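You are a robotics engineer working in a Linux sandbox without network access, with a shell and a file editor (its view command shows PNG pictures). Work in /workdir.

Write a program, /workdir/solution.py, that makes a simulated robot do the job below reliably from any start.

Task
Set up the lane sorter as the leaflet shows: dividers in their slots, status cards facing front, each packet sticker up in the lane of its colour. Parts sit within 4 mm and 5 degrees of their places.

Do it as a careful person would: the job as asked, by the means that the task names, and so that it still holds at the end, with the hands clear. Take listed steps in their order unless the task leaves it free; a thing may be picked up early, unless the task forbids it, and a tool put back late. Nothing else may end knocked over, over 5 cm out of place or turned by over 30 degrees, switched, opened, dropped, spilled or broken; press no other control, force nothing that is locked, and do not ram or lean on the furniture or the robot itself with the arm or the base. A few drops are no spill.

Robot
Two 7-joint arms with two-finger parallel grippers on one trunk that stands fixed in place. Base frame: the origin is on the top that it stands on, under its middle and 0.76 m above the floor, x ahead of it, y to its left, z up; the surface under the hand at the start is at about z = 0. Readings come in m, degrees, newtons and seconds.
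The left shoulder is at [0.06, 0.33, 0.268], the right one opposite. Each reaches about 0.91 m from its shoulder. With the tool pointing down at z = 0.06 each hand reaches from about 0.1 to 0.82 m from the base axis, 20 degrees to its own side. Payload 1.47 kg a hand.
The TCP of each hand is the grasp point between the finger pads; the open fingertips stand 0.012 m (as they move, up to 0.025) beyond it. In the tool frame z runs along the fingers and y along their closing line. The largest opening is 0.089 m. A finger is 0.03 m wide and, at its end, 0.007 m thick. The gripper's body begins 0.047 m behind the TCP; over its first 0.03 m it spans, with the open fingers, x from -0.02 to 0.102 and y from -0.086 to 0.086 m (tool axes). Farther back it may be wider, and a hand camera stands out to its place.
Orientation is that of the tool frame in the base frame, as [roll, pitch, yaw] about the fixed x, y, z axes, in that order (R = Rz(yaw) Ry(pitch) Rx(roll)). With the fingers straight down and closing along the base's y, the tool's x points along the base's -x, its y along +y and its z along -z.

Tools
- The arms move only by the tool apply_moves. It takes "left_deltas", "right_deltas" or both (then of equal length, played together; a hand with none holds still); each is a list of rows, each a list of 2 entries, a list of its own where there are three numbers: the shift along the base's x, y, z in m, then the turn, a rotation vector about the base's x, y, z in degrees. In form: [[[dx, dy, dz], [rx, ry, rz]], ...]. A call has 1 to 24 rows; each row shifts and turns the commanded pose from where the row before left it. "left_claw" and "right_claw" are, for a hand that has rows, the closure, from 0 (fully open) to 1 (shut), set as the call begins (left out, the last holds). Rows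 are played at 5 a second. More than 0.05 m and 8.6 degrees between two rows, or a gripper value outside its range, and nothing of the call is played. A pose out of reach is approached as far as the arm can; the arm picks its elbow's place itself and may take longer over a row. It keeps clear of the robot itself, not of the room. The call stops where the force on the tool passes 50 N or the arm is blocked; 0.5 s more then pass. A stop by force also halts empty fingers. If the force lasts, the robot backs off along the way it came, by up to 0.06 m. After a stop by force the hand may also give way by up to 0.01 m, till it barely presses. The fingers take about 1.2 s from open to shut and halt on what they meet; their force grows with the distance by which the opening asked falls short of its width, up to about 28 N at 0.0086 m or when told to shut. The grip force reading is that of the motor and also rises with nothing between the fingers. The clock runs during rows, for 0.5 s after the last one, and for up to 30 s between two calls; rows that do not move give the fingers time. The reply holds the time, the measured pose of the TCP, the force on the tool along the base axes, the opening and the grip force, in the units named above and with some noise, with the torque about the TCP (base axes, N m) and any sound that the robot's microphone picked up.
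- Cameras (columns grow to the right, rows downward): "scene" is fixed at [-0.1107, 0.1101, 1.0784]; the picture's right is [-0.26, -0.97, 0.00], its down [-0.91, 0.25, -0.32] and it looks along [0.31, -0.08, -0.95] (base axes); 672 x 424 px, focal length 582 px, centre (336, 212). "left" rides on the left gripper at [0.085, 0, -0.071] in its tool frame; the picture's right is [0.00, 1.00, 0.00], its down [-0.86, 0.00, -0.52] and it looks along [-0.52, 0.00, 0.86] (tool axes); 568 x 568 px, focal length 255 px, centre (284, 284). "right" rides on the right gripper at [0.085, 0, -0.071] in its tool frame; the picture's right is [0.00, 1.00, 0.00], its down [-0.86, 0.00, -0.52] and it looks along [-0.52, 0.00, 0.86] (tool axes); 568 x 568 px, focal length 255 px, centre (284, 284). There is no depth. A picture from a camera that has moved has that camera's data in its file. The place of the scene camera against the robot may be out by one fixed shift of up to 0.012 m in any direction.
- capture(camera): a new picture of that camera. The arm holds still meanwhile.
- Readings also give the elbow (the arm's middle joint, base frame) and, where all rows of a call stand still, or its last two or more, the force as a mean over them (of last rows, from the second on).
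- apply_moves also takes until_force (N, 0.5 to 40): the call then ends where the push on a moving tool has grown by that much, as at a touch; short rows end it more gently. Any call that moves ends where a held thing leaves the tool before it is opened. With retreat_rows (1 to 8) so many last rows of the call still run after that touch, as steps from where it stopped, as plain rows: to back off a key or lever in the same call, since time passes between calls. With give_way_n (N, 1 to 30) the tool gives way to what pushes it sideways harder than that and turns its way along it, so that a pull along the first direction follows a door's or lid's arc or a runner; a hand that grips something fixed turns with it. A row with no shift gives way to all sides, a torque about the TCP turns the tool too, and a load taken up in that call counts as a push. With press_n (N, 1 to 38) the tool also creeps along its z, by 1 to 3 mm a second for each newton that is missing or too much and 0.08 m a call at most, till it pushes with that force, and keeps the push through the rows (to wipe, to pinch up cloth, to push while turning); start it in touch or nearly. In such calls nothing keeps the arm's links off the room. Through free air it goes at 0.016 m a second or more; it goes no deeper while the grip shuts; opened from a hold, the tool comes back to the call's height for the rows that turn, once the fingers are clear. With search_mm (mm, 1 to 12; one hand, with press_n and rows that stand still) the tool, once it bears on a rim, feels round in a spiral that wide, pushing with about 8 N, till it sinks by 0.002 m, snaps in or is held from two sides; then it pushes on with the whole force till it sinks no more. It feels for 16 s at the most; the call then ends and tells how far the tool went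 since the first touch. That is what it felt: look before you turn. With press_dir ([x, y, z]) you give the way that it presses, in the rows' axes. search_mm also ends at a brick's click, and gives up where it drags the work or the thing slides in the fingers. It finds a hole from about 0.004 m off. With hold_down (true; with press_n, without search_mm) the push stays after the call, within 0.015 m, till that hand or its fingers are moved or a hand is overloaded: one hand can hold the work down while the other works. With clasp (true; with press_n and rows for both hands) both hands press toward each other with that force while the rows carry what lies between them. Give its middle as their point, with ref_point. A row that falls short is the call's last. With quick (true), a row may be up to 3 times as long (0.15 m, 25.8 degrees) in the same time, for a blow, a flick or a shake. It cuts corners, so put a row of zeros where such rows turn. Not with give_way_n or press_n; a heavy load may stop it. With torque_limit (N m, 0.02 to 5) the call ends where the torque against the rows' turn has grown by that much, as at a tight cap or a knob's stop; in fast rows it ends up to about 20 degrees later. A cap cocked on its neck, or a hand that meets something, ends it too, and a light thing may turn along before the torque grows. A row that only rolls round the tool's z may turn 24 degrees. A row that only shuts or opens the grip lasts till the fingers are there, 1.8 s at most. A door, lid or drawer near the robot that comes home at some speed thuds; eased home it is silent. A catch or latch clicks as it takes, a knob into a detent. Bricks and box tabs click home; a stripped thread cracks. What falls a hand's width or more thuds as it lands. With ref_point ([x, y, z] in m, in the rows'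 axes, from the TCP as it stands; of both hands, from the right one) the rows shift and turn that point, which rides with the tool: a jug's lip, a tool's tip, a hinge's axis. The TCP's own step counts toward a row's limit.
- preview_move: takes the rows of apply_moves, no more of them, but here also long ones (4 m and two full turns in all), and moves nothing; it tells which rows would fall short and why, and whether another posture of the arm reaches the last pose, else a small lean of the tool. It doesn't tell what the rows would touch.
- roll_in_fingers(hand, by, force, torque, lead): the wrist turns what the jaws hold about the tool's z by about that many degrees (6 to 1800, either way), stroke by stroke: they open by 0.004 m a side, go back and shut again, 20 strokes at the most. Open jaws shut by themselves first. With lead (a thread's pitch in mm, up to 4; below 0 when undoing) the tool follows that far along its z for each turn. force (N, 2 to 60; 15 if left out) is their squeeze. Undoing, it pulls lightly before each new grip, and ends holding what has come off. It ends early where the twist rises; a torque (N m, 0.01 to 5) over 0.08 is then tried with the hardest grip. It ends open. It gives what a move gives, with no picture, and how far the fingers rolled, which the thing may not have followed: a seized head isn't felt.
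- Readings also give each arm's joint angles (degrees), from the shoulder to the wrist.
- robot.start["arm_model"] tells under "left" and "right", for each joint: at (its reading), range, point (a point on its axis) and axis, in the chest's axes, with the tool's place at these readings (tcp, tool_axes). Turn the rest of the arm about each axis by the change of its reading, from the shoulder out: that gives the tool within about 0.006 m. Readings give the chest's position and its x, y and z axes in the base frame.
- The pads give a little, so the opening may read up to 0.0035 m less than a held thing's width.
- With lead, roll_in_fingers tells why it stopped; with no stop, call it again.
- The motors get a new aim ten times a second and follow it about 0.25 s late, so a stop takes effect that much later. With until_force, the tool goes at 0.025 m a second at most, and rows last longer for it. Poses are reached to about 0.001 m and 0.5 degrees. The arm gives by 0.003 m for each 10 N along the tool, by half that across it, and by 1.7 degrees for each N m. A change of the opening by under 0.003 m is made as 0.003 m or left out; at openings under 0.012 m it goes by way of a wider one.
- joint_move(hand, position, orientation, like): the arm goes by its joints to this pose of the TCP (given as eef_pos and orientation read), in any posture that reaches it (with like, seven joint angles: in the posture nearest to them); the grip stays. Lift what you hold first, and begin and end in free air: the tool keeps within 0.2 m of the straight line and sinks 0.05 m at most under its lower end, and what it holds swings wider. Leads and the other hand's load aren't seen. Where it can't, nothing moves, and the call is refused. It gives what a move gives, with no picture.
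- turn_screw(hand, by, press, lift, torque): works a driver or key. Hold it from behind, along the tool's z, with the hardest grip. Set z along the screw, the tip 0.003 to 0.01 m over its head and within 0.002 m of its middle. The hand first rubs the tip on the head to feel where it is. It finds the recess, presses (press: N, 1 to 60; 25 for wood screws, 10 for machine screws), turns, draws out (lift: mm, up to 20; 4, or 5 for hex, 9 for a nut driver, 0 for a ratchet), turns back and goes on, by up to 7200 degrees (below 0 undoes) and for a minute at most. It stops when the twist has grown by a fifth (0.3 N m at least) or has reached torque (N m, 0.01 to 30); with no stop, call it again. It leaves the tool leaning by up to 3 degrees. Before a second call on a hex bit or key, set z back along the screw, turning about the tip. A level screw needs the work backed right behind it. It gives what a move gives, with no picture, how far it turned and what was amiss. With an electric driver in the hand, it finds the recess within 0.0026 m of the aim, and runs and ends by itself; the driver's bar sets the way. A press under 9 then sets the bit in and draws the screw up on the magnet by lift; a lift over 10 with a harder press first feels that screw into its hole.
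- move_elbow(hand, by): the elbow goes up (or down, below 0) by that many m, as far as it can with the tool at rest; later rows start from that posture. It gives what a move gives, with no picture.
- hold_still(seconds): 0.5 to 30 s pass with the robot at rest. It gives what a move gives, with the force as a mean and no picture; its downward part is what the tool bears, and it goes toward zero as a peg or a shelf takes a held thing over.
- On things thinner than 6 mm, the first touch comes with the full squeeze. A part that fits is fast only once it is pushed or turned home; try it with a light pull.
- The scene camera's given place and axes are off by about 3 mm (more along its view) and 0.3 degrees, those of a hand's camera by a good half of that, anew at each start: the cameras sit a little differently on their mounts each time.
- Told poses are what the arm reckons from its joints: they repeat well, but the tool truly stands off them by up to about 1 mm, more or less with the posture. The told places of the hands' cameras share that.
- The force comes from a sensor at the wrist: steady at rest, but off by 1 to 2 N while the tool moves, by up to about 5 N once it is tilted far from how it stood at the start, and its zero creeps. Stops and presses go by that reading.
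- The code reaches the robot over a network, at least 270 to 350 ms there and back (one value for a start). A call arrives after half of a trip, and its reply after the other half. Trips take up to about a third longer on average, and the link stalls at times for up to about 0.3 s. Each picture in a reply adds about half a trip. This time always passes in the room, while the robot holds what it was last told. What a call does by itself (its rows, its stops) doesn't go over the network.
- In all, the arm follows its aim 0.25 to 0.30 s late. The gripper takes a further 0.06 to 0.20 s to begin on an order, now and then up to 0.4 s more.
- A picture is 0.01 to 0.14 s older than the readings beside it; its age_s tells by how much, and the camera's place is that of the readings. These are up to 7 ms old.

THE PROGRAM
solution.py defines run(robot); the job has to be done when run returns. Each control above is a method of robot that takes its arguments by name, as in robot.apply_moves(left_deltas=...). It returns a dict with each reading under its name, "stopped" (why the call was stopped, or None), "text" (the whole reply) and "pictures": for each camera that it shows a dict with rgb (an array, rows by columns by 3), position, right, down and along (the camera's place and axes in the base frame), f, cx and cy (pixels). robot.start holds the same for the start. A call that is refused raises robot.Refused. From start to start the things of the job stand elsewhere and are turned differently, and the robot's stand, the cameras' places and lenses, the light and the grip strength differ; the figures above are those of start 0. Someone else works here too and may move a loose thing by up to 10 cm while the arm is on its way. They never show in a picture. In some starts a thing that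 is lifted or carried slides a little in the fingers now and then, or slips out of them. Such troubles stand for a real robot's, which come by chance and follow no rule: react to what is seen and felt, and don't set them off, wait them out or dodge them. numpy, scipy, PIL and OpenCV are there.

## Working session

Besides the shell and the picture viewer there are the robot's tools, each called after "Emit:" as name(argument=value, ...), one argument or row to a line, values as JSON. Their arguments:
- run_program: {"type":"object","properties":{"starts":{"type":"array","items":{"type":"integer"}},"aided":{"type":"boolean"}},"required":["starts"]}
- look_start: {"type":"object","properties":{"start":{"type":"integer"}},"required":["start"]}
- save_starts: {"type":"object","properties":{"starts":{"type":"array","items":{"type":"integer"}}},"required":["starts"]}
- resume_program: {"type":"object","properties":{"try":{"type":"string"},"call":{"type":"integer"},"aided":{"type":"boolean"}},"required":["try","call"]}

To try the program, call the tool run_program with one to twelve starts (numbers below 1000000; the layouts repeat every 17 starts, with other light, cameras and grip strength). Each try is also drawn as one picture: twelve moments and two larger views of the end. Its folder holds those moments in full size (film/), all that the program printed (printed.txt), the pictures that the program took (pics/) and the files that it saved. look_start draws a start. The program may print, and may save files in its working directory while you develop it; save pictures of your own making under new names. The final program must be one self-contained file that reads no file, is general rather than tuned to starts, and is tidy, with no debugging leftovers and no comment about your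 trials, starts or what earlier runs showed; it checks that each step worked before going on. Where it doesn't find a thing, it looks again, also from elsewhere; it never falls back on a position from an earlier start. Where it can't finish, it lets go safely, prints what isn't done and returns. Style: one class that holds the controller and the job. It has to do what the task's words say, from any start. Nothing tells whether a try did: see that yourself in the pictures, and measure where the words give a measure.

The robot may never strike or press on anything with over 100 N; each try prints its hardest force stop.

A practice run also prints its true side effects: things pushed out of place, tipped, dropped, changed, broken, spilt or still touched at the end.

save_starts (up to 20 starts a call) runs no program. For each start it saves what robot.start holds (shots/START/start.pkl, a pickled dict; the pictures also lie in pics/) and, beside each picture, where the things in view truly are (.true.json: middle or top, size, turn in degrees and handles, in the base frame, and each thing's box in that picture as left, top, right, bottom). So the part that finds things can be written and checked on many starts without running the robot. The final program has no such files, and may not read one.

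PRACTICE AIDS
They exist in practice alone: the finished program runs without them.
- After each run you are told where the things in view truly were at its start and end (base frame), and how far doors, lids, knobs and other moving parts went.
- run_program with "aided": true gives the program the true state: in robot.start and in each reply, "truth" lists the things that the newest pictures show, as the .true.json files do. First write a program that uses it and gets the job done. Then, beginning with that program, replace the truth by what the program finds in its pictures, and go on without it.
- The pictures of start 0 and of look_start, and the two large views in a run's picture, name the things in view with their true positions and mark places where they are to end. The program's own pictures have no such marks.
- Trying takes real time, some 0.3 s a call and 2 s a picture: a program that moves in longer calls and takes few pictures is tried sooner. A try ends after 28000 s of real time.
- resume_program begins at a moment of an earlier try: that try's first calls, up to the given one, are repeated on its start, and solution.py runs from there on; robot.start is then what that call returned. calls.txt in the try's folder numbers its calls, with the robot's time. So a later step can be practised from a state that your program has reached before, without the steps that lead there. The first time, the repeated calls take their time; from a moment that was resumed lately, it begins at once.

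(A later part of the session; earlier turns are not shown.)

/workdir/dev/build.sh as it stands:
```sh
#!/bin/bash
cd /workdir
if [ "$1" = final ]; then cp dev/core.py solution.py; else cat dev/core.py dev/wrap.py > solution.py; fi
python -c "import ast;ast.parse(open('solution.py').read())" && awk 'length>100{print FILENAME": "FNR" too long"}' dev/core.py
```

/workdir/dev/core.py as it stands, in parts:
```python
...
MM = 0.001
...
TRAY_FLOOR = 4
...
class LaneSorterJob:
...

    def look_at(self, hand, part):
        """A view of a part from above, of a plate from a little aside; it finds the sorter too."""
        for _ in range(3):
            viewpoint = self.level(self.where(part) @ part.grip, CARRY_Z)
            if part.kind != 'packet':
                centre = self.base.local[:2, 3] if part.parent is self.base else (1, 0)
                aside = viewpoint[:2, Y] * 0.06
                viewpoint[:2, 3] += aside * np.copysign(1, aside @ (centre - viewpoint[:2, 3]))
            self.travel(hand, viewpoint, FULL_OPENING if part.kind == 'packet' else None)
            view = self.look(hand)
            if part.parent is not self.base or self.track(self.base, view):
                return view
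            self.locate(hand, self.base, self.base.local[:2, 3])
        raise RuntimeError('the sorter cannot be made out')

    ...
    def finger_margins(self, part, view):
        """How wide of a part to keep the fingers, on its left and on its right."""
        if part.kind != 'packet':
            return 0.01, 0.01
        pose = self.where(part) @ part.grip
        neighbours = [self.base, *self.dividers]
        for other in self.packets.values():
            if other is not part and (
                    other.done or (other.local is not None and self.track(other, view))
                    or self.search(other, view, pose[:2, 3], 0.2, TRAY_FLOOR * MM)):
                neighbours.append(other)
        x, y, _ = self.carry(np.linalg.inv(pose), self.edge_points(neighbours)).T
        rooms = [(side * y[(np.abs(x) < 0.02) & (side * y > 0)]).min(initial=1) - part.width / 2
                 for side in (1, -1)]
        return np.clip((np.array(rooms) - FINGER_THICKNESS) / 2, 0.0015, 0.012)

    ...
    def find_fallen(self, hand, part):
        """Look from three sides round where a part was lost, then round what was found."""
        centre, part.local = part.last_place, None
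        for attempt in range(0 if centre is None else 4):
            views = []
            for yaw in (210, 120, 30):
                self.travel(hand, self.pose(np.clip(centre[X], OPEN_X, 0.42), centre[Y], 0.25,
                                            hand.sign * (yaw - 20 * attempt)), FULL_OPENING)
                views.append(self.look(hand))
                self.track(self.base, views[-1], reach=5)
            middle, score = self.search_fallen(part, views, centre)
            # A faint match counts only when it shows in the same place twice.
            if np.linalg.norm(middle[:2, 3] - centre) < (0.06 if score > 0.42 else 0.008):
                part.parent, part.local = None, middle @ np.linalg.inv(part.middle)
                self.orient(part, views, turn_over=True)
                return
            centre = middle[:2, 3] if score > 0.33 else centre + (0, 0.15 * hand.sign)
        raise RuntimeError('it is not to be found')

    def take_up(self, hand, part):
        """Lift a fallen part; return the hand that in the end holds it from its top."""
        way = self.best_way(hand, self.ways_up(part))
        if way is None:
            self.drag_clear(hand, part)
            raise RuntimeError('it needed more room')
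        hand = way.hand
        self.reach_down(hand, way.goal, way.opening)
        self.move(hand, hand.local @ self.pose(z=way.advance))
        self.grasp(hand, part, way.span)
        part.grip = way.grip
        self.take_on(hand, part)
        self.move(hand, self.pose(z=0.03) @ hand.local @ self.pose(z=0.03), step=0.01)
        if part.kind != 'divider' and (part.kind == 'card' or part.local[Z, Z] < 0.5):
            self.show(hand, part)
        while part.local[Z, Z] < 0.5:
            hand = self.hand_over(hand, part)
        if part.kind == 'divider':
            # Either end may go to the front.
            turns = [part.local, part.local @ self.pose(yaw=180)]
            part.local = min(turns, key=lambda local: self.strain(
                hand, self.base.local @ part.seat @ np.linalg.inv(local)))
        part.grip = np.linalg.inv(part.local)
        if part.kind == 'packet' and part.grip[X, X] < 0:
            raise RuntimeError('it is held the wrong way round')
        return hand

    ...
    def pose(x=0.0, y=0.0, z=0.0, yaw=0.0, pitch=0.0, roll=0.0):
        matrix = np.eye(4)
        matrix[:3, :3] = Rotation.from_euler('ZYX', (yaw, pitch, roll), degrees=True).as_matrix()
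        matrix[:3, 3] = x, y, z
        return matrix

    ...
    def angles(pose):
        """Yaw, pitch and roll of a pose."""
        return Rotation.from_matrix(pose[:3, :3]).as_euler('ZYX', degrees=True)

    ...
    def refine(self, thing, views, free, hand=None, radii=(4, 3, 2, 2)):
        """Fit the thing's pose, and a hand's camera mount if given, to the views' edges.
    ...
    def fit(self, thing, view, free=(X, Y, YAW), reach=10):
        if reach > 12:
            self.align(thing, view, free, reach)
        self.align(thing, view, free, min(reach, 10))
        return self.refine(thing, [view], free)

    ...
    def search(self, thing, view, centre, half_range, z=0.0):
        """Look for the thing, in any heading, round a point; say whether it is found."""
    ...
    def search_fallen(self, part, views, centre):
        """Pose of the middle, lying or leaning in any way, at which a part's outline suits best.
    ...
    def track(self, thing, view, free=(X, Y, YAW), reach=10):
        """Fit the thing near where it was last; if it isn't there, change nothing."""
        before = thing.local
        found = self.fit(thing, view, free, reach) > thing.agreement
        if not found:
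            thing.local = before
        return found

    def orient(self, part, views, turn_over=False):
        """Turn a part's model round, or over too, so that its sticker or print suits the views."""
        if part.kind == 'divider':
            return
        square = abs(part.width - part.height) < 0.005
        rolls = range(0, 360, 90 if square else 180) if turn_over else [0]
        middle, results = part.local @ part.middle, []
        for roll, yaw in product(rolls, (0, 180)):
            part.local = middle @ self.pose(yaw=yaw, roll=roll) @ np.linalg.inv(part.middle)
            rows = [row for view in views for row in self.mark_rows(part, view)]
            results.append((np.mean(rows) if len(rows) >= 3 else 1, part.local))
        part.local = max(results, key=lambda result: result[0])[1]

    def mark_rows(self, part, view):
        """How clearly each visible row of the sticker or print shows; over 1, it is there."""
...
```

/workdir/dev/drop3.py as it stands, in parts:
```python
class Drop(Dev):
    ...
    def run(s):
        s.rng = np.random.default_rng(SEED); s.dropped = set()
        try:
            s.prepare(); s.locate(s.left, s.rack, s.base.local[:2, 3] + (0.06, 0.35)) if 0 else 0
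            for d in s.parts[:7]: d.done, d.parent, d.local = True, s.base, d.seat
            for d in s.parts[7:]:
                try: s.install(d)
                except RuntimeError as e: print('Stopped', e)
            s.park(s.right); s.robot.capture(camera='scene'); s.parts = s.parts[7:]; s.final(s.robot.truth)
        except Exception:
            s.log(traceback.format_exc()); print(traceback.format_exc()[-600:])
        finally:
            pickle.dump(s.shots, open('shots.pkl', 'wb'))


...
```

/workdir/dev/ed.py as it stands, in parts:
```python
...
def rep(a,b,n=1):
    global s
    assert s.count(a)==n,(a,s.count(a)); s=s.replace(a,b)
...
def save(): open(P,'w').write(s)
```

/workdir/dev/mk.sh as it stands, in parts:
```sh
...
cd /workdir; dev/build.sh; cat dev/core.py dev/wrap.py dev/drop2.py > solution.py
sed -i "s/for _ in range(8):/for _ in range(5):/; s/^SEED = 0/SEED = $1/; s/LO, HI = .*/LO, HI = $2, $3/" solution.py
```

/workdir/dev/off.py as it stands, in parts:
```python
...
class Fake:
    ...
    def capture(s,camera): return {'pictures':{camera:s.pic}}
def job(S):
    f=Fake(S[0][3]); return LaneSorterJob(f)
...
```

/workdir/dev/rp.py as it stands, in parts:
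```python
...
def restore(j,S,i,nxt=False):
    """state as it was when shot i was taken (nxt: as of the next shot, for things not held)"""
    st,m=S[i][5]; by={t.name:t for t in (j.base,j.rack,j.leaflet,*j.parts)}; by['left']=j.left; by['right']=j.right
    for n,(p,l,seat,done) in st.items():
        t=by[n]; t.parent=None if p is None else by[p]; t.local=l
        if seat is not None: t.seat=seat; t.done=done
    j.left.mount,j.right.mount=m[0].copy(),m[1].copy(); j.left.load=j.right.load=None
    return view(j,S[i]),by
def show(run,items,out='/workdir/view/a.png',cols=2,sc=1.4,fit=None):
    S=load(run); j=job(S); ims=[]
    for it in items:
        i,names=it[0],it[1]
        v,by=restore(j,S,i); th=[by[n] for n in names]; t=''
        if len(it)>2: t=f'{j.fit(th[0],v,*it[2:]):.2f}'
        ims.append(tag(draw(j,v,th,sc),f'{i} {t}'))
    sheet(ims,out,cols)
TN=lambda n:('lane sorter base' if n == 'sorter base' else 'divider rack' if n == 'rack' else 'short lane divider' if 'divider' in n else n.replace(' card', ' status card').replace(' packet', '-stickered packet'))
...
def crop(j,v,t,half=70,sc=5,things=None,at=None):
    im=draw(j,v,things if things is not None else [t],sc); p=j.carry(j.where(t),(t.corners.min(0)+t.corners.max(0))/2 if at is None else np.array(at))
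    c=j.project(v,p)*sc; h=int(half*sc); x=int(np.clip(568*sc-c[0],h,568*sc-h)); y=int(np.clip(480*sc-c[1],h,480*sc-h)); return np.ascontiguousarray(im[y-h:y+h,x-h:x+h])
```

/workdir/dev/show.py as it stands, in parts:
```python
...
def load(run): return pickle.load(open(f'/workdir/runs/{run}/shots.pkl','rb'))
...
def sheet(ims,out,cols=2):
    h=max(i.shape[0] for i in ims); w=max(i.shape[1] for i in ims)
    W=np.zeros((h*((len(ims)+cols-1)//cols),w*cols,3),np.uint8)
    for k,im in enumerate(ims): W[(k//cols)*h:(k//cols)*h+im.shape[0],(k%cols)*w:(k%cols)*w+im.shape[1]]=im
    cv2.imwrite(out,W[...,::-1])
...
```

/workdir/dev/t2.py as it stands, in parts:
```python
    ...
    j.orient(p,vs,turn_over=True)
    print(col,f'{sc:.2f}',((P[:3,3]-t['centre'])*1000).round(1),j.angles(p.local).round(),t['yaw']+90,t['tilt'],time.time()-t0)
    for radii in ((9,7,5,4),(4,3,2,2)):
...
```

```bash
cd /workdir/dev; cat ed.py; python - <<'EOF'
import ed; from ed import *
rep("""            middle, score = self.search_fallen(part, views, centre)
            # A faint match counts only when it shows in the same place twice.
            if np.linalg.norm(middle[:2, 3] - centre) < (0.06 if score > 0.42 else 0.008):
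                part.parent, part.local = None, middle @ np.linalg.inv(part.middle)
                self.orient(part, views, turn_over=True)
                return
""","""            self.other_packets(part, views[-1], centre)
            middle, score = self.search_fallen(part, views, centre)
            # A faint match counts only when it shows in the same place twice.
            if np.linalg.norm(middle[:2, 3] - centre) < (0.06 if score > 0.42 else 0.008):
                part.parent, part.local = None, middle @ np.linalg.inv(part.middle)
                if part.kind != 'divider':
                    self.orient(part, views, turn_over=True)
                    self.refine(part, views, range(6), radii=(9, 7, 5, 4))
                    self.refine(part, views, range(6))
                return
""")
rep("""        neighbours = [self.base, *self.dividers]
        for other in self.packets.values():
            if other is not part and (
                    other.done or (other.local is not None and self.track(other, view))
                    or self.search(other, view, pose[:2, 3], 0.2, TRAY_FLOOR * MM)):
                neighbours.append(other)
""","""        neighbours = [self.base, *self.dividers, *self.other_packets(part, view, pose[:2, 3])]
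""")
rep("""    def look_at(self, hand, part):""","""    def other_packets(self, part, view, centre):
        \"\"\"The packets other than this part that are in their lanes or show round a point.\"\"\"
        return [other for other in self.packets.values() if other is not part and (
            other.done or (other.local is not None and self.track(other, view))
            or self.search(other, view, centre, 0.2, TRAY_FLOOR * MM))]

    def look_at(self, hand, part):""")
rep("""        if part.kind == 'divider':
            return
        square =""","""        square =""")
save()
EOF
sed -i 's/^sed -i .*//' mk3.sh; sed -i 's/s\/for _ in range(8):\/for _ in range(5):\/; //' mk.sh; cat mk.sh mk3.sh
sed -i 's/s.prepare(); s.locate(s.left, s.rack, s.base.local\[:2, 3\] + (0.06, 0.35)) if 0 else 0/s.prepare(); t = [t for t in s.robot.capture(camera="scene")["truth"] if t["name"] == "divider rack"][0]; s.rack.local = s.pose(*t["centre"][:2], 0, t["yaw"] + 90)/' drop3.py; ./mk3.sh drop 1 0.3 1.0
```

```text
P='/workdir/dev/core.py'
s=open(P).read()
def rep(a,b,n=1):
    global s
    assert s.count(a)==n,(a,s.count(a)); s=s.replace(a,b)
def between(a,b,new):
    global s
    i=s.index(a); k=s.index(b,i+1); s=s[:i]+new+s[k:]
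def save(): open(P,'w').write(s)
#!/bin/bash
# mk.sh seed lo hi
cd /workdir; dev/build.sh; cat dev/core.py dev/wrap.py dev/drop2.py > solution.py
sed -i "s/^SEED = 0/SEED = $1/; s/LO, HI = .*/LO, HI = $2, $3/" solution.py
#!/bin/bash
# mk3.sh mode seed lo hi
cd /workdir; dev/build.sh; (cat dev/core.py dev/wrap.py dev/drop3.py; echo "MODE, SEED, LO, HI = '$1', $2, $3, $4") > solution.py
```

Emit:
resume_program(
  try="027_start62",
  call=294,
  aided=true,
)

```text
start 62: the program ran to its end; ended at 466 s after 42 calls; force stops 0; side effects: none; picture: runs/031_start62/film.png
truly, at the start (base frame, m): lane sorter base middle [0.232, -0.04, 0.053], turned -63.0 degrees; short lane divider middle [0.29, 0.405, 0.042], turned -90.0 degrees; short lane divider middle [0.29, 0.36, 0.042], turned -90.0 degrees; short lane divider middle [0.29, 0.315, 0.042], turned -90.0 degrees; yellow status card middle [0.265, 0.242, 0.039], turned -90.0 degrees; blue status card middle [0.365, 0.242, 0.039], turned -90.0 degrees; green status card middle [0.215, 0.242, 0.039], turned -90.0 degrees; red status card middle [0.315, 0.242, 0.039], turned -90.0 degrees; yellow-stickered packet middle [0.39, -0.432, 0.024], turned -94.0 degrees; blue-stickered packet middle [0.241, -0.335, 0.02], turned -94.0 degrees; green-stickered packet middle [0.235, -0.42, 0.022], turned -94.0 degrees; red-stickered packet middle [0.397, -0.346, 0.027], turned -94.0 degrees; lane sorter leaflet middle [0.531, -0.023, 0.133], turned -88.0 degrees; divider rack middle [0.29, 0.31, 0.014], turned -90.0 degrees; status card middle [0.602, 0.378, 0.033], turned -91.0 degrees; left end divider middle [0.445, 0.494, 0.045], turned -91.0 degrees
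truly, at the end (base frame, m): lane sorter base middle [0.232, -0.04, 0.053], turned -63.0 degrees; short lane divider middle [0.188, 0.045, 0.047], turned -63.0 degrees; short lane divider middle [0.231, -0.04, 0.047], turned -63.0 degrees; short lane divider middle [0.275, -0.124, 0.047], turned -63.0 degrees; yellow status card middle [0.242, 0.125, 0.105], turned -63.0 degrees; blue status card middle [0.285, 0.04, 0.105], turned -63.0 degrees; green status card middle [0.328, -0.043, 0.105], turned -63.0 degrees; red status card middle [0.372, -0.128, 0.105], turned -63.0 degrees; yellow-stickered packet middle [0.39, -0.432, 0.024], turned -94.0 degrees; blue-stickered packet middle [0.241, -0.335, 0.02], turned -94.0 degrees; green-stickered packet middle [0.235, -0.42, 0.022], turned -94.0 degrees; red-stickered packet middle [0.397, -0.346, 0.027], turned -94.0 degrees; lane sorter leaflet middle [0.531, -0.023, 0.133], turned -88.0 degrees; packet tray middle [0.316, -0.383, 0.007], turned -94.0 degrees; status card middle [0.388, -0.585, 0.033], turned -90.0 degrees; status card middle [0.188, -0.585, 0.033], turned -90.0 degrees
Lanes from left to right: yellow, blue, green, red
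Traceback (most recent call last):
  File "solution.py", line 1569, in run
    s.prepare(); t = [t for t in s.robot.capture(camera="scene")["truth"] if t["name"] == "divider rack"][0]; s.rack.local = s.pose(*t["centre"][:2], 0, t["yaw"] + 90)
                     ~~~~~~~~~~~~~~~~~~~~~~~~~~~~~~~~~~~~~~~~~~~~~~~~~~~~~~~~~~~~~~~~~~~~~~~~~~~~~~~~~~~~^^^
IndexError: list index out of range
```

```bash
cd /workdir/dev; python - <<'EOF'
s=open('drop3.py').read()
a=s.index('t = [t for t in s.robot.capture(camera="scene")'); b=s.index('; s.rack.local = s.pose(*t')
s=s[:a]+'t = [t for h in s.shots for t in h[4] if t["name"] == "divider rack"][0]'+s[b:]
open('drop3.py','w').write(s)
EOF
./mk3.sh drop 1 0.3 1.0; cat dl.sh
```

```text
#!/bin/bash
for r in /workdir/runs/$1*; do echo == $(basename $r); grep -E 'DROP|fallen #|way |in hand|FINAL|AFTER|^\[[0-9]* [0-9]*s\]   +! (pick|place|take_up|find_fallen|locate)' $r/log.txt | grep -v 'slipped out' | sed 's/  */ /g; s/ [0-9]*s\]/]/' | cut -c1-130; done
```

Emit:
resume_program(
  try="027_start62",
  call=294,
  aided=true,
)

```text
start 62: the program ran to its end; ended at 1093 s after 418 calls; force stops 0; side effects: sorter packet exception was dropped, not set down; sorter packet done was dropped, not set down; sorter packet pending was dropped, not set down; picture: runs/032_start62/film.png
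truly, at the start (base frame, m): lane sorter base middle [0.232, -0.04, 0.053], turned -63.0 degrees; short lane divider middle [0.29, 0.405, 0.042], turned -90.0 degrees; short lane divider middle [0.29, 0.36, 0.042], turned -90.0 degrees; short lane divider middle [0.29, 0.315, 0.042], turned -90.0 degrees; yellow status card middle [0.265, 0.242, 0.039], turned -90.0 degrees; blue status card middle [0.365, 0.242, 0.039], turned -90.0 degrees; green status card middle [0.215, 0.242, 0.039], turned -90.0 degrees; red status card middle [0.315, 0.242, 0.039], turned -90.0 degrees; yellow-stickered packet middle [0.39, -0.432, 0.024], turned -94.0 degrees; blue-stickered packet middle [0.241, -0.335, 0.02], turned -94.0 degrees; green-stickered packet middle [0.235, -0.42, 0.022], turned -94.0 degrees; red-stickered packet middle [0.397, -0.346, 0.027], turned -94.0 degrees; lane sorter leaflet middle [0.531, -0.023, 0.133], turned -88.0 degrees; divider rack middle [0.29, 0.31, 0.014], turned -90.0 degrees; status card middle [0.602, 0.378, 0.033], turned -91.0 degrees; left end divider middle [0.445, 0.494, 0.045], turned -91.0 degrees
truly, at the end (base frame, m): lane sorter base middle [0.232, -0.04, 0.053], turned -63.0 degrees; short lane divider middle [0.188, 0.045, 0.047], turned -63.0 degrees; short lane divider middle [0.231, -0.04, 0.047], turned -63.0 degrees; short lane divider middle [0.275, -0.125, 0.047], turned -63.0 degrees; yellow status card middle [0.242, 0.125, 0.105], turned -63.0 degrees; blue status card middle [0.285, 0.04, 0.105], turned -63.0 degrees; green status card middle [0.328, -0.043, 0.105], turned -63.0 degrees; red status card middle [0.372, -0.128, 0.105], turned -63.0 degrees; yellow-stickered packet middle [0.165, 0.088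, 0.034], turned -62.0 degrees; blue-stickered packet middle [0.241, -0.336, 0.02], turned -94.0 degrees; green-stickered packet middle [0.227, -0.077, 0.039], turned 120.0 degrees; red-stickered packet middle [0.295, -0.165, 0.037], turned -63.0 degrees; lane sorter leaflet middle [0.531, -0.023, 0.133], turned -88.0 degrees; tall carton middle [0.317, 0.747, 0.143], turned -97.0 degrees; left end divider middle [0.445, 0.494, 0.045], turned -91.0 degrees; packet tray middle [0.316, -0.384, 0.007], turned -94.0 degrees
Lanes from left to right: yellow, blue, green, red
The red packet: it slipped out of the fingers.
The red packet does not sit right yet.
The red packet: it is held the wrong way round.
The yellow packet: it slipped out of the fingers.
The yellow packet: the fingers met something.
The green packet: it slipped out of the fingers.
lf.drag_clear(hand, part)
    ~~~~~~~~~~~~~~~^^^^^^^^^^^^
  File "solution.py", line 1528, in g
    r = getattr(LaneSorterJob, name)(s, *a, **k)
  File "solution.py", line 583, in drag_clear
    way = self.best_way(hand, ways)
  File "solution.py", line 1493, in best_way
    s.log('  ' * s.depth, 'way', len(ways), w and (w.hand.side, 'open', round(w.opening * 1000), (w.goal[:3, 3] * 1000).round(), s.angles(w.goal).round())); return w
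                                                                              ^^^^^^^^^
AttributeError: 'types.SimpleNamespace' object has no attribute 'opening'
```

```bash
cd /workdir/dev; sed -i "s/round(w.opening \* 1000)/round(getattr(w, 'opening', 0) * 1000)/" wrap.py; ./dl.sh 032; grep -n -E '> (pick|place|check|seek|install|put_back|find_fallen|take_up)|< (check|is_seated)' ../runs/032_start62/log.txt | cut -c1-80 | head -50
```

```text
== 032_start62
[70] DROP red packet 0.66
[72] DROP lies [ -26. -251. 34.] -31 tilt 67
[108] fallen #19 0.40 [ -21.6 -244.5 51.6] [145.9 -20. 32. ] err [ 6.4 1.8 18.2]
[120] fallen #22 0.47 [ -24.7 -249.4 35.8] [153.8 -6. 24.2] err [ 0.2 -1.3 2.6]
[122] way 3 ('right', 'open', 52, array([ 363., -262., 52.]), array([-179., -3., 23.]))
[166] fallen #28 0.42 [ 1.7 -140.9 41.5] [-0.1 0. 0. ] err [1. 1.9 3.5]
[168] way 12 ('right', 'open', 62, array([ 260., -183., 55.]), array([27., 1., 6.]))
[198] ! take_up it is held the wrong way round
[213] DROP lies [ 27. -302. 37.] 150 tilt 0
[270] DROP yellow packet 0.96
[272] DROP lies [ 5. 128. 34.] 0 tilt 0
[298] AFTER DRAG err [-2. 2.4 0.6] -1.0
[298] ! pick the fingers met something
[299] DROP lies [ 2. 140. 34.] 1 tilt 0
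[316] fallen #45 0.38 [ 4.2 140.3 47.9] [ 2.1 -4.7 -12.3] err [ 3.6 -2.7 13.4]
[318] way 2 ('right', 'open', 58, array([190., 101., 55.]), array([28., 1., 0.]))
[365] DROP green packet 0.88
[367] DROP lies [-20. -33. 39.] 183 tilt 173
[404] fallen #59 0.40 [-18.3 -31.5 54.6] [ -1.3 21.4 -13.4] err [-3.6 -1.8 15.4]
[416] fallen #62 0.43 [-19.2 -31.2 42.6] [ 2.9 4.3 -0. ] err [0.9 2.1 3.7]
[416] way 0 None
[418] ! take_up 'types.SimpleNamespace' object has no attribute 'opening'
 way = self.best_way(hand, ways)
2:[2 399s] > seek right sorter base
46:[41 464s] > install red packet
51:[46 474s]   > seek right red packet
60:[50 481s]   > pick right red packet
96:[71 510s]   > put_back left
97:[71 510s]   > put_back right
99:[72 510s]   > seek right red packet
148:[96 544s]   > find_fallen right red packet
187:[120 586s]   > take_up right red packet
200:[137 629s]   > place right red packet
207:[146 642s]   > check right red packet
213:[151 647s]       < is_seated False
214:[151 647s]     < check False
216:[153 654s]   > find_fallen right red packet
227:[166 674s]   > take_up right red packet
250:[198 749s]   > put_back left
258:[206 766s]   > put_back right
266:[213 777s]   > seek right red packet
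275:[217 784s]   > pick right red packet
288:[233 808s]   > place right red packet
296:[244 827s]   > check right red packet
302:[249 832s]       < is_seated True
303:[249 832s]     < check True
304:[249 832s] > install yellow packet
305:[249 832s]   > pick right yellow packet
323:[271 864s]   > put_back left
324:[271 864s]   > put_back right
326:[272 864s]   > seek right yellow packet
336:[277 870s]   > pick right yellow packet
368:[298 902s]   > put_back left
369:[298 902s]   > put_back right
371:[299 902s]   > seek right yellow packet
381:[304 908s]   > find_fallen right yellow packet
391:[316 928s]   > take_up right yellow packet
400:[327 954s]   > place right yellow packet
407:[336 966s]   > check right yellow packet
413:[341 971s]       < is_seated True
414:[341 971s]     < check True
415:[341 971s] > install green packet
416:[341 971s]   > pick right green packet
436:[366 1006s]   > put_back left
437:[366 1006s]   > put_back right
439:[367 1006s]   > seek right green packet
489:[392 1043s]   > find_fallen right green packet
506:[416 1086s]   > take_up right green packet
```

```bash
cd /workdir/dev; sed -n '227,266p' ../runs/032_start62/log.txt | cut -c1-200; cat > t3.py <<'EOF'
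from rp import *
import sys
S=load(sys.argv[1]); ims=[]
for spec in sys.argv[2:]:
    col,i=spec.split(':'); i=int(i); ids=(i,i+1,i+2)
    j=job(S); vs=[restore(j,S,k)[0] for k in ids]; by=restore(j,S,ids[-1])[1]; p=by[col.replace('_',' ')]; p.local=None
    t=[t for k in ids for t in S[k][4] if t['name']==TN(p.name)][0]; t0=time.time()
    P,sc=j.search_fallen(p,vs,np.array(t['centre'][:2])); p.parent,p.local=None,P@np.linalg.inv(p.middle)
    print(col,f'{sc:.2f}',((P[:3,3]-t['centre'])*1000).round(1),j.angles(p.local).round(),t['yaw']+90,t['tilt'])
    for roll,yaw in product(range(0,360,90),(0,180)):
        p.local=P@j.pose(yaw=yaw,roll=roll)@np.linalg.inv(p.middle); rows=[np.round(list(j.mark_rows(p,v)),1) for v in vs]; print('   ',roll,yaw,[(len(r),r.mean().round(1).item()) for r in rows if len(r)])
    p.local=P@np.linalg.inv(p.middle)
    j.orient(p,vs,turn_over=True)
    for radii in ((9,7,5,4),(4,3,2,2)):
        a=j.refine(p,vs,range(6),radii=radii); P=p.local@p.middle
        print('   ',f'{a:.2f}',((P[:3,3]-t['centre'])*1000).round(1),j.angles(p.local).round())
    ims+=[crop(j,v,p,80,3) for v in vs]
sheet(ims,'/workdir/view/a.png',3)
EOF
python t3.py 032_start62 red_packet:22 green_packet:62
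```

```text
[166 674s]   > take_up right red packet
[168 674s]      way 12 ('right', 'open', 62, array([ 260., -183.,   55.]), array([27.,  1.,  6.]))
[170 683s]      go r [ 269. -195.  220.   27.    1.    6.] off [ 0.1 -0.   0.5] gap 88.3 F [-0.1  0.6  0. ] q [  59  -51  -26  155  -15   73 -161] ez 0.49 [ -2 -51]  
[171 685s]      go r [ 269. -195.  205.   27.    1.    6.] off [ 0.2 -0.  -0.1] gap 62.3 F [0.  0.3 0. ] q [  59  -50  -28  157  -15   70 -161] ez 0.49 [ -2 -51]  
[173 693s]      go r [ 260. -183.   55.   27.    1.    6.] off [ 0.7 -0.9 -0.6] gap 62.3 F [ 0.2 -0.1  0.1] q [  63  -27  -38  172  -20   33 -162] ez 0.55 [  4 -42]  
[174 694s]      go r [ 260. -184.   57.   27.    1.    5.] off [ 0.1  0.3 -0.5] gap 62.3 F [-0.2  0.  -0.6] q [  62  -27  -38  172  -20   33 -162] ez 0.55 [  4 -43]  
[175 696s]      go r [ 260. -184.   57.   27.    1.    5.] off [ 0.  -0.1  0.1] gap 47.1 F [-0.1  0.  -0.4] q [  62  -27  -38  172  -20   34 -162] ez 0.55 [  4 -43]  
[176 698s]      go r [ 262. -186.  117.   27.    1.    5.] off [-0.3  0.5  0.3] gap 45.2 F [ 0.   0.3 -1.6] q [  60  -41  -32  168  -19   51 -160] ez 0.52 [  0 -48]  
[176 698s]     > show right red packet
[178 700s]        go r [ 262. -185.  220.   27.    1.    5.] off [ 0.2 -0.8  0.2] gap 45.2 F [ 0.1  0.4 -1.3] q [  61  -50  -25  155  -14   73 -159] ez 0.49 [ -1 -51]  
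[180 707s]        go r [ 340.    0.  270. -180.    0.  -45.] off [ 0.6  1.  -1. ] gap 45.2 F [-1.5  1.2  0.4] q [ 40 -25  -2 146  54  42   1] ez 0.56 [  0 -38]  
[182 713s]        go l [340. 156. 270.   0.   0. -45.] off [ 0.5 -1.  -1.3] gap 19.9 F [ 0.8 -0.3  0.7] q [  57  -54  -44  156    9   50 -163] ez 0.47 [-2 53]  
[184 714s]        fit #31 red packet 0.17 d [-0.7 -1.2 -2.7  0.   0.   0. ] err [ 0.1 -1.6 -0.7] 3.0
[184 714s]     > hand_over right red packet
[186 720s]        go l [300. 500. 400. 170.   0.   0.] off [1.  0.2 1. ] gap 19.9 F [-0.3  0.1  0.7] q [-29 -33  -4 118  -2  95 -43] ez 0.54 [-4 27]  
[189 728s]        go r [340.   0. 270.   0.   0.  45.] off [ 0.4 -0.  -1.4] gap 45.2 F [-0.9  1.  -0.1] q [  88  -38  -46  151   14   26 -151] ez 0.52 [  9 -48]  
[191 731s]        go l [390. 118. 355. 180.   0.  45.] off [-0.4 -0.2  1.1] gap 72.8 F [ 1.2 -0.9  0.5] q [-16 -30  19 132  55  82 -11] ez 0.55 [-3 28]  
[193 738s]        go l [390.  33. 270. 180.   0.  45.] off [-0.6 -0.3  0.8] gap 72.8 F [ 0.6 -0.4  0.7] q [-11 -24  33 139  66  62 -14] ez 0.55 [-1 28]  
[194 740s]        go l [390.  33. 270. 180.   1.  45.] off [-0.2 -0.2  0.9] gap 48.5 F [ 0.1 -1.6  3. ] q [-11 -24  33 139  66  62 -14] ez 0.55 [-1 28]  
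[195 742s]        go r [340.   1. 268.  -0.  -0.  45.] off [ 0.2 -0.2  0.7] gap 52.4 F [-1.   1.3  0.4] q [  88  -38  -46  150   14   26 -150] ez 0.52 [  9 -48]  
[196 743s]        go r [340. -70. 340.  -0.  -0.  45.] off [-0.3 -0.  -0.2] gap 52.4 F [-0.7  1.   1.1] q [  73  -50  -38  147    7   46 -146] ez 0.49 [  3 -52]  
[198 749s]        go r [ 300. -500.  400. -170.    0.    0.] off [ 0.3  0.7 -1.3] gap 52.4 F [-0.6  0.2  0.2] q [-16 -35 -12 119  -7  95 -37] ez 0.54 [ -6 -30]  
[198 749s]     ! take_up it is held the wrong way round
[198 749s]   > put_back left
[199 749s] PREVIEW left hand would fall short: row 1 (row 1: the arm is stretched; short by 0.049 m and 6.0 degrees; no clear posture reaches the last pose from here; it does with the tool turned by [
[200 752s]      go l [ 406. -345.  220.  176.    0.    0.] off [-2.6 48.6  5.6] gap 47.1 F [0.1 0.3 0.5] q [ 55  63  27  23 -21  91  62] ez 0.36 [20  8]  
[200 752s]     > change_posture left
[201 754s]        go l [ 403. -297.  300.  176.    0.    6.] off [ -0.4   1.  -69.7] gap 47.1 F [0.1 0.  0.6] q [ 55  63  26  22 -21  92  61] ez 0.36 [20  8]  
[203 755s]        go l [ 406. -345.  220.  176.    0.    0.] off [-3.2 49.5  9.8] gap 47.1 F [-0.2 -0.3  0.8] q [ 55  63  26  22 -21  92  61] ez 0.36 [20  8]  
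[205 765s]      go l [ 402. -296.   45.  176.    0.    0.] off [ 0.2  0.4 17.2] gap 47.1 F [0.7 0.4 1.5] q [ 53  65  19  46 -18  71  64] ez 0.35 [21  9] stopped in row 12 (left hand): the force on the
[206 766s]      go l [ 402. -296.   62.  176.    0.    1.] off [-0.3 -0.1  0. ] gap 52.4 F [0.  0.2 0.7] q [ 54  66  19  44 -18  72  64] ez 0.34 [21  8]  
[206 766s]   > put_back right
[207 766s] PREVIEW left hand would fall short: row 1 (row 1: the arm is stretched; short by 0.06 m and 0.0 degrees; another posture of the arm reaches the last pose)
[208 768s]    go l [ 402. -296.  220.  176.    0.    0.] off [ -1.3   1.7 -59.8] gap 52.4 F [-0.4  0.   0.4] q [ 57  66  18  27 -17  88  62] ez 0.34 [20  8]  
[208 768s]   > change_posture left
[209 770s]      go l [ 401. -294.  300.  176.    0.    0.] off [  -1.     1.5 -129. ] gap 52.4 F [0.2 0.  0.6] q [ 58  67  16  22 -15  91  61] ez 0.34 [20  7]  
[211 771s]      go l [ 402. -296.  220.  176.    0.    0.] off [ -2.4   4.7 -43.6] gap 52.4 F [ 0.1 -0.2  0.7] q [ 58  66  14  24 -13  90  60] ez 0.34 [20  7]  
[212 777s]    go l [300. 500. 400. 170.   0.   0.] off [-0.2 -0.7 -0.4] gap 52.4 F [0.  0.1 0.8] q [ 12 -41 -28 118 -18  99 -23] ez 0.52 [-8 38]  
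[213 777s] DROP lies [  27. -302.   37.] 150 tilt 0
[213 777s]   > seek right red packet
red_packet 0.47 [0.  2.2 1.9] [-179.   -6.   24.] -4.0 67
    0 0 [(8, 0.10000000149011612), (8, 0.10000000149011612), (8, 0.10000000149011612)]
    0 180 [(8, 0.10000000149011612), (8, 0.10000000149011612), (8, 0.10000000149011612)]
    90 0 []
    90 180 [(8, 2.0), (8, 0.699999988079071), (8, 1.7999999523162842)]
    180 0 []
    180 180 []
    270 0 [(8, 0.10000000149011612), (8, 0.10000000149011612), (8, 0.10000000149011612)]
    270 180 []
    0.74 [-0.1  1.5 -2.3] [ 1.  3. 67.]
    0.80 [-0.1  1.5 -2.4] [ 1.  3. 67.]
green_packet 0.43 [0.2 2.1 3.7] [30.  4.  0.] 210.0 173
    0 0 [(8, 0.0), (8, 0.0), (8, 0.0)]
    0 180 [(8, 0.0), (8, 0.0), (8, 0.0)]
    90 0 [(8, 0.0)]
    90 180 [(8, 0.0), (8, 0.0)]
    180 0 []
    180 180 []
    270 0 [(8, 0.0), (8, 0.0)]
    270 180 [(8, 0.0)]
    0.79 [-0.5  1.6 -1.4] [ 30.   6. 179.]
    0.79 [-0.6  1.4 -1.5] [ 30.   7. 179.]
```

View /workdir/view/a.png

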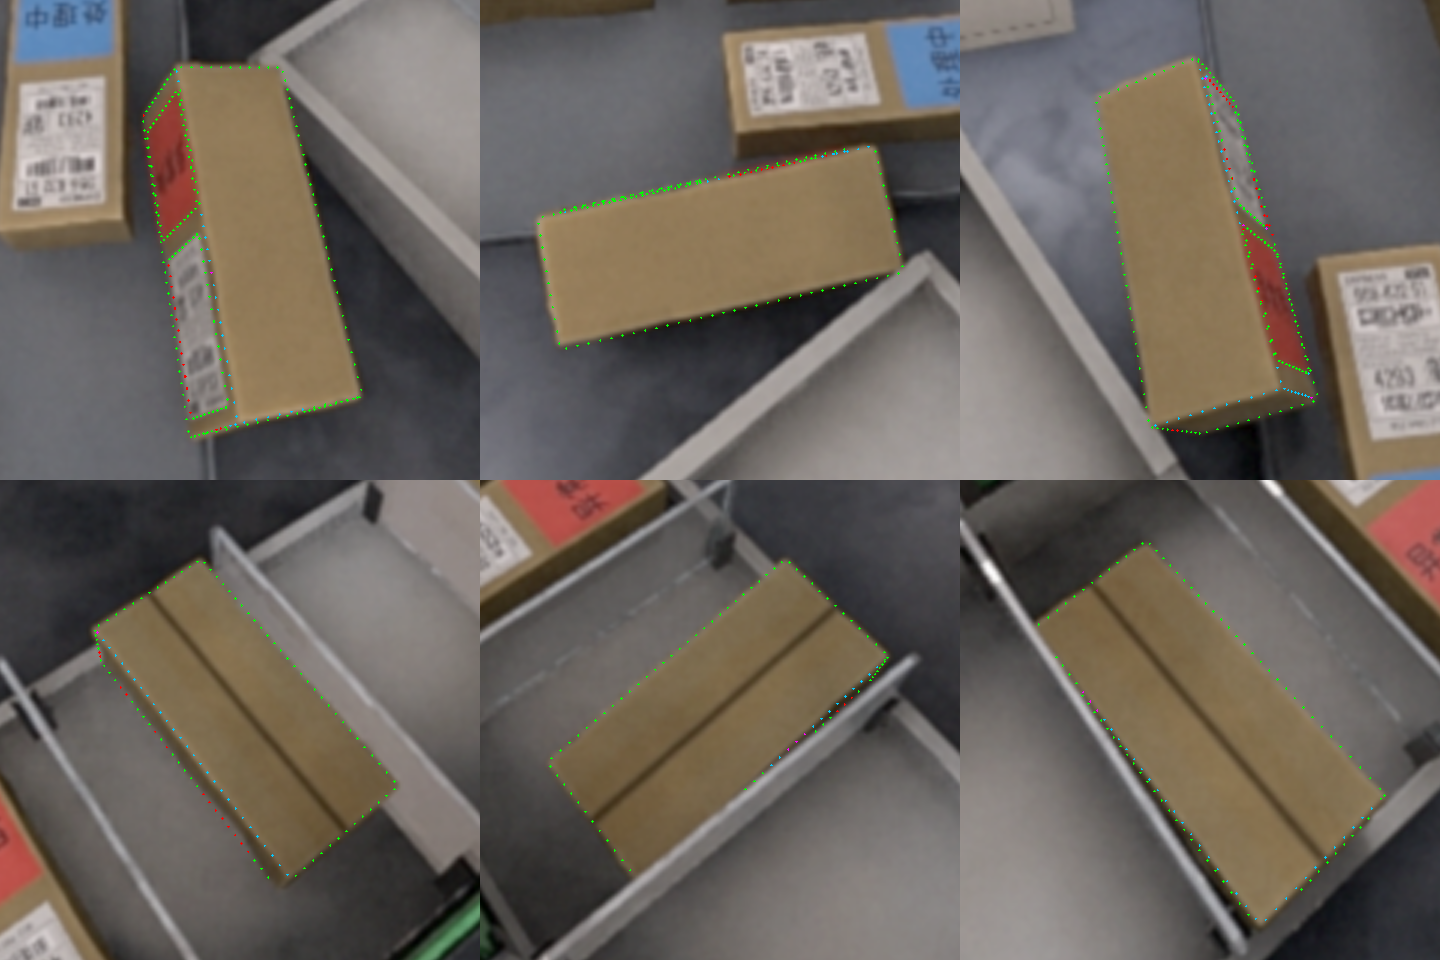

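```bash
cd /workdir/dev; sed -n '183,226p' ../runs/032_start62/log.txt | cut -c1-150
```

```text
[120 586s]        fit #24 green packet 0.33 d [-2.6 -0.1  0.   1.8  0.   0. ] err [58.5 -2.4 -0.4] 179.8
[120 586s]        fit #24 green packet 0.13 d [-1.4  4.6  0.  15.2  0.   0. ] err [ 30.  -33.4  -0.4] -90.8
[120 586s]       < search True
[120 586s]      fallen #22 0.47 [ -24.7 -249.4   35.8] [153.8  -6.   24.2] err [ 0.2 -1.3  2.6]
[120 586s]   > take_up right red packet
[122 586s]      way 3 ('right', 'open', 52, array([ 363., -262.,   52.]), array([-179.,   -3.,   23.]))
[124 599s]      go r [ 369. -204.  220. -179.   -3.   23.] off [ 1.4  0.9 -1.1] gap 88.3 F [-0.1  0.1  0.1] q [-33 -31  59 133   6  74  15] ez 0.53 [ 
[125 601s]      go r [ 369. -204.  190. -179.   -3.   23.] off [-0.5 -0.3  0.1] gap 51.7 F [ 0.1  0.2 -0.1] q [-34 -29  62 137   6  69  17] ez 0.54 [ 
[127 609s]      go r [ 363. -262.   52. -179.   -3.   23.] off [0.8 1.1 1.2] gap 51.1 F [-2.1 -0.5  4.2] q [-60 -16  86 152  -5  40  26] ez 0.55 [  6 
[128 610s]      go r [ 364. -261.   54. -178.   -3.   22.] off [-1.3 -0.1 -0. ] gap 51.7 F [-0.3  0.2  0.2] q [-59 -17  86 152  -4  41  26] ez 0.55 [ 
[129 612s]      go r [ 363. -261.   54. -178.   -3.   23.] off [ 0.5 -0.2  0.4] gap 45.2 F [-0.4  0.1  0.8] q [-59 -17  86 152  -5  41  26] ez 0.55 [ 
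[130 614s]      go r [ 364. -249.  112. -178.   -3.   23.] off [-0.3  0.  -0.4] gap 45.2 F [ 0.1  0.1 -0.8] q [-40 -24  67 149   3  53  19] ez 0.54 [ 
[130 614s]     > show right red packet
[132 616s]        go r [ 364. -249.  220. -178.   -3.   23.] off [-0.2 -0.5  0. ] gap 45.2 F [-0.6  0.1 -0.9] q [-31 -35  52 139   6  72   9] ez 0.53 
[133 622s]        go r [340.   0. 270.   0.   0.  45.] off [1.2 1.1 0.4] gap 45.2 F [-1.   1.2  0.3] q [  88  -38  -46  150   14   26 -150] ez 0.52 [ 
[135 628s]        go l [340. 156. 270.   0.   0. -45.] off [ 0.5 -0.9 -0.3] gap 19.9 F [ 0.3 -0.7  0.6] q [  57  -55  -44  156    8   50 -162] ez 0.47
[137 629s]        fit #25 red packet 0.67 d [-2.   3.3 -4.3  0.   0.   0. ] err [-1.4  0.8 -4.3] -1.4
[137 629s]   > place right red packet
[139 632s]      go r [ 259. -184.  220.   27.    0.    0.] off [ 0.6 -0.3  0.7] gap 45.2 F [ 0.4  1.1 -0.5] q [  65  -51  -24  155  -19   75 -152] ez 
[141 634s]      fit #26 sorter base 0.96 d [-0.3  0.8  0.  -0.   0.   0. ] err [ 0.   2.9 -0.5] 0.0
[143 636s]      go r [ 259. -183.  220.   27.    0.    0.] off [-0.1  0.1  0.4] gap 45.2 F [-0.2  0.1 -0.7] q [  65  -51  -24  155  -19   74 -152] ez 
[144 638s]      go r [ 259. -183.  110.   27.    0.    0.] off [-0.7  0.3 -0.5] gap 45.2 F [-0.3  0.4 -0.6] q [  63  -41  -31  169  -26   51 -151] ez 
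[145 641s]      go r [ 259. -183.   59.   27.    0.    0.] off [0.7 0.1 5. ] gap 45.2 F [-0.4  0.3 -0.6] q [  64  -30  -35  172  -29   36 -151] ez 0.5
[146 642s]      go r [ 259. -183.   64.   27.   -0.   -0.] off [0.2 0.1 0.2] gap 50.3 F [-0.1  0.1  0.1] q [  64  -30  -35  172  -29   36 -151] ez 0.5
[146 642s]   > check right red packet
[148 644s]      go r [ 259. -183.  220.   27.   -0.   -0.] off [-0.2  0.1  0.5] gap 50.3 F [-0.1  0.3  0.4] q [  65  -51  -23  156  -19   74 -152] ez 
[149 646s]      go r [ 259. -183.  220.   27.   -0.   -0.] off [-0.1  0.  -0.4] gap 88.3 F [-0.2  0.3  0. ] q [  65  -51  -23  155  -19   74 -152] ez 
[151 647s]      fit #27 sorter base 0.94 d [ 0.1 -0.5  0.   0.   0.   0. ] err [ 0.2  2.5 -0.5] 0.0
[151 647s]     > is_seated red packet 
[151 647s]        fit #27 red packet 0.23 d [-0.1  3.9  8.4  1.5  0.   0. ] err [-0.   4.   7.2] 94.5
[151 647s]       < is_seated False
[151 647s]     < check False
[153 654s]    go l [300. 500. 400. 170.   0.   0.] off [ 1.   0.2 -0.3] gap 19.9 F [-0.1  0.1  0.4] q [-30 -33  -3 118  -2  95 -43] ez 0.54 [-4 27]  
[153 654s]   > find_fallen right red packet
[156 662s]      go r [ 324. -191.  250. -210.    0.    0.] off [ 0.8 -1.   0.3] gap 88.3 F [ 0.1  0.  -0.1] q [  4 -37  19 144  12  72  46] ez 0.53 [ 
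[158 663s]      fit #28 sorter base 0.99 d [-0.  -1.4  0.   0.   0.   0. ] err [ 0.1  1.  -0.5] 0.1
[160 667s]      go r [ 324. -191.  250. -120.    0.    0.] off [-0.2  0.1 -0.2] gap 88.3 F [-0.6 -0.1 -0.2] q [ 25 -36   2 145   1  70 -34] ez 0.54 [ 
[162 669s]      fit #29 sorter base 1.00 d [0.  0.8 0.  0.  0.  0. ] err [ 0.2  1.8 -0.5] 0.1
[164 673s]      go r [ 324. -191.  250.  -30.    0.    0.] off [-0.3  0.7  0. ] gap 88.3 F [-0.1  0.7 -0.1] q [  45  -37  -14  145   -9   71 -113] ez 
[166 674s]      fit #30 sorter base 0.97 d [ 0.5  0.5  0.  -0.1  0.   0. ] err [ 0.6  2.3 -0.5] -0.0
[166 674s]      fit #30 yellow packet 0.91 d [ 0.3 -0.7  0.   0.4  0.   0. ] err [0.3 1.2 0.1] 0.3
[166 674s]      fit #30 blue packet 0.99 d [-0.1  0.2  0.   0.   0.   0. ] err [-0.2  1.6 -0.5] -0.4
[166 674s]      fit #30 green packet 0.99 d [-0.1  0.3  0.  -0.1  0.   0. ] err [-0.4  2.6 -0.5] -0.4
[166 674s]      fallen #28 0.42 [   1.7 -140.9   41.5] [-0.1  0.   0. ] err [1.  1.9 3.5]
```

```bash
cd /workdir/dev; cat > t4.py <<'EOF'
from rp import *
import sys
S=load(sys.argv[1]); ims=[]
for spec in sys.argv[2:]:
    col,i=spec.split(':'); i=int(i)
    j=job(S); v,by=restore(j,S,i); p=by[col.replace('_',' ')]
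    ims.append(crop(j,v,p,120,2.5))
    print(j.fit(p,v,(X,Y,Z),5)); P=p.local@p.middle
    ims.append(crop(j,v,p,120,2.5))
    for roll,yaw in product(range(0,360,90),(0,180)):
        p.local=P@j.pose(yaw=yaw,roll=roll)@np.linalg.inv(p.middle); r=np.array(list(j.mark_rows(p,v))); print('   ',roll,yaw,len(r),r.round(1))
sheet(ims,'/workdir/view/a.png',2)
EOF
python t4.py 032_start62 red_packet:25 red_packet:31
```

```text
0.6738293490912346
    0 0 8 [0.4 0.5 0.5 0.4 0.4 0.5 0.4 0.3]
    0 180 8 [0. 0. 0. 0. 0. 0. 0. 0.]
    90 0 5 [0. 0. 0. 0. 0.]
    90 180 0 []
    180 0 0 []
    180 180 0 []
    270 0 0 []
    270 180 8 [0. 0. 0. 0. 0. 0. 0. 0.]
0.17349957734573118
    0 0 8 [0. 0. 0. 0. 0. 0. 0. 0.]
    0 180 8 [0.  0.  0.  0.1 0.  0.  0.  0. ]
    90 0 0 []
    90 180 8 [0. 0. 0. 0. 0. 0. 0. 0.]
    180 0 0 []
    180 180 0 []
    270 0 8 [0. 0. 0. 0. 0. 0. 0. 0.]
    270 180 0 []
```

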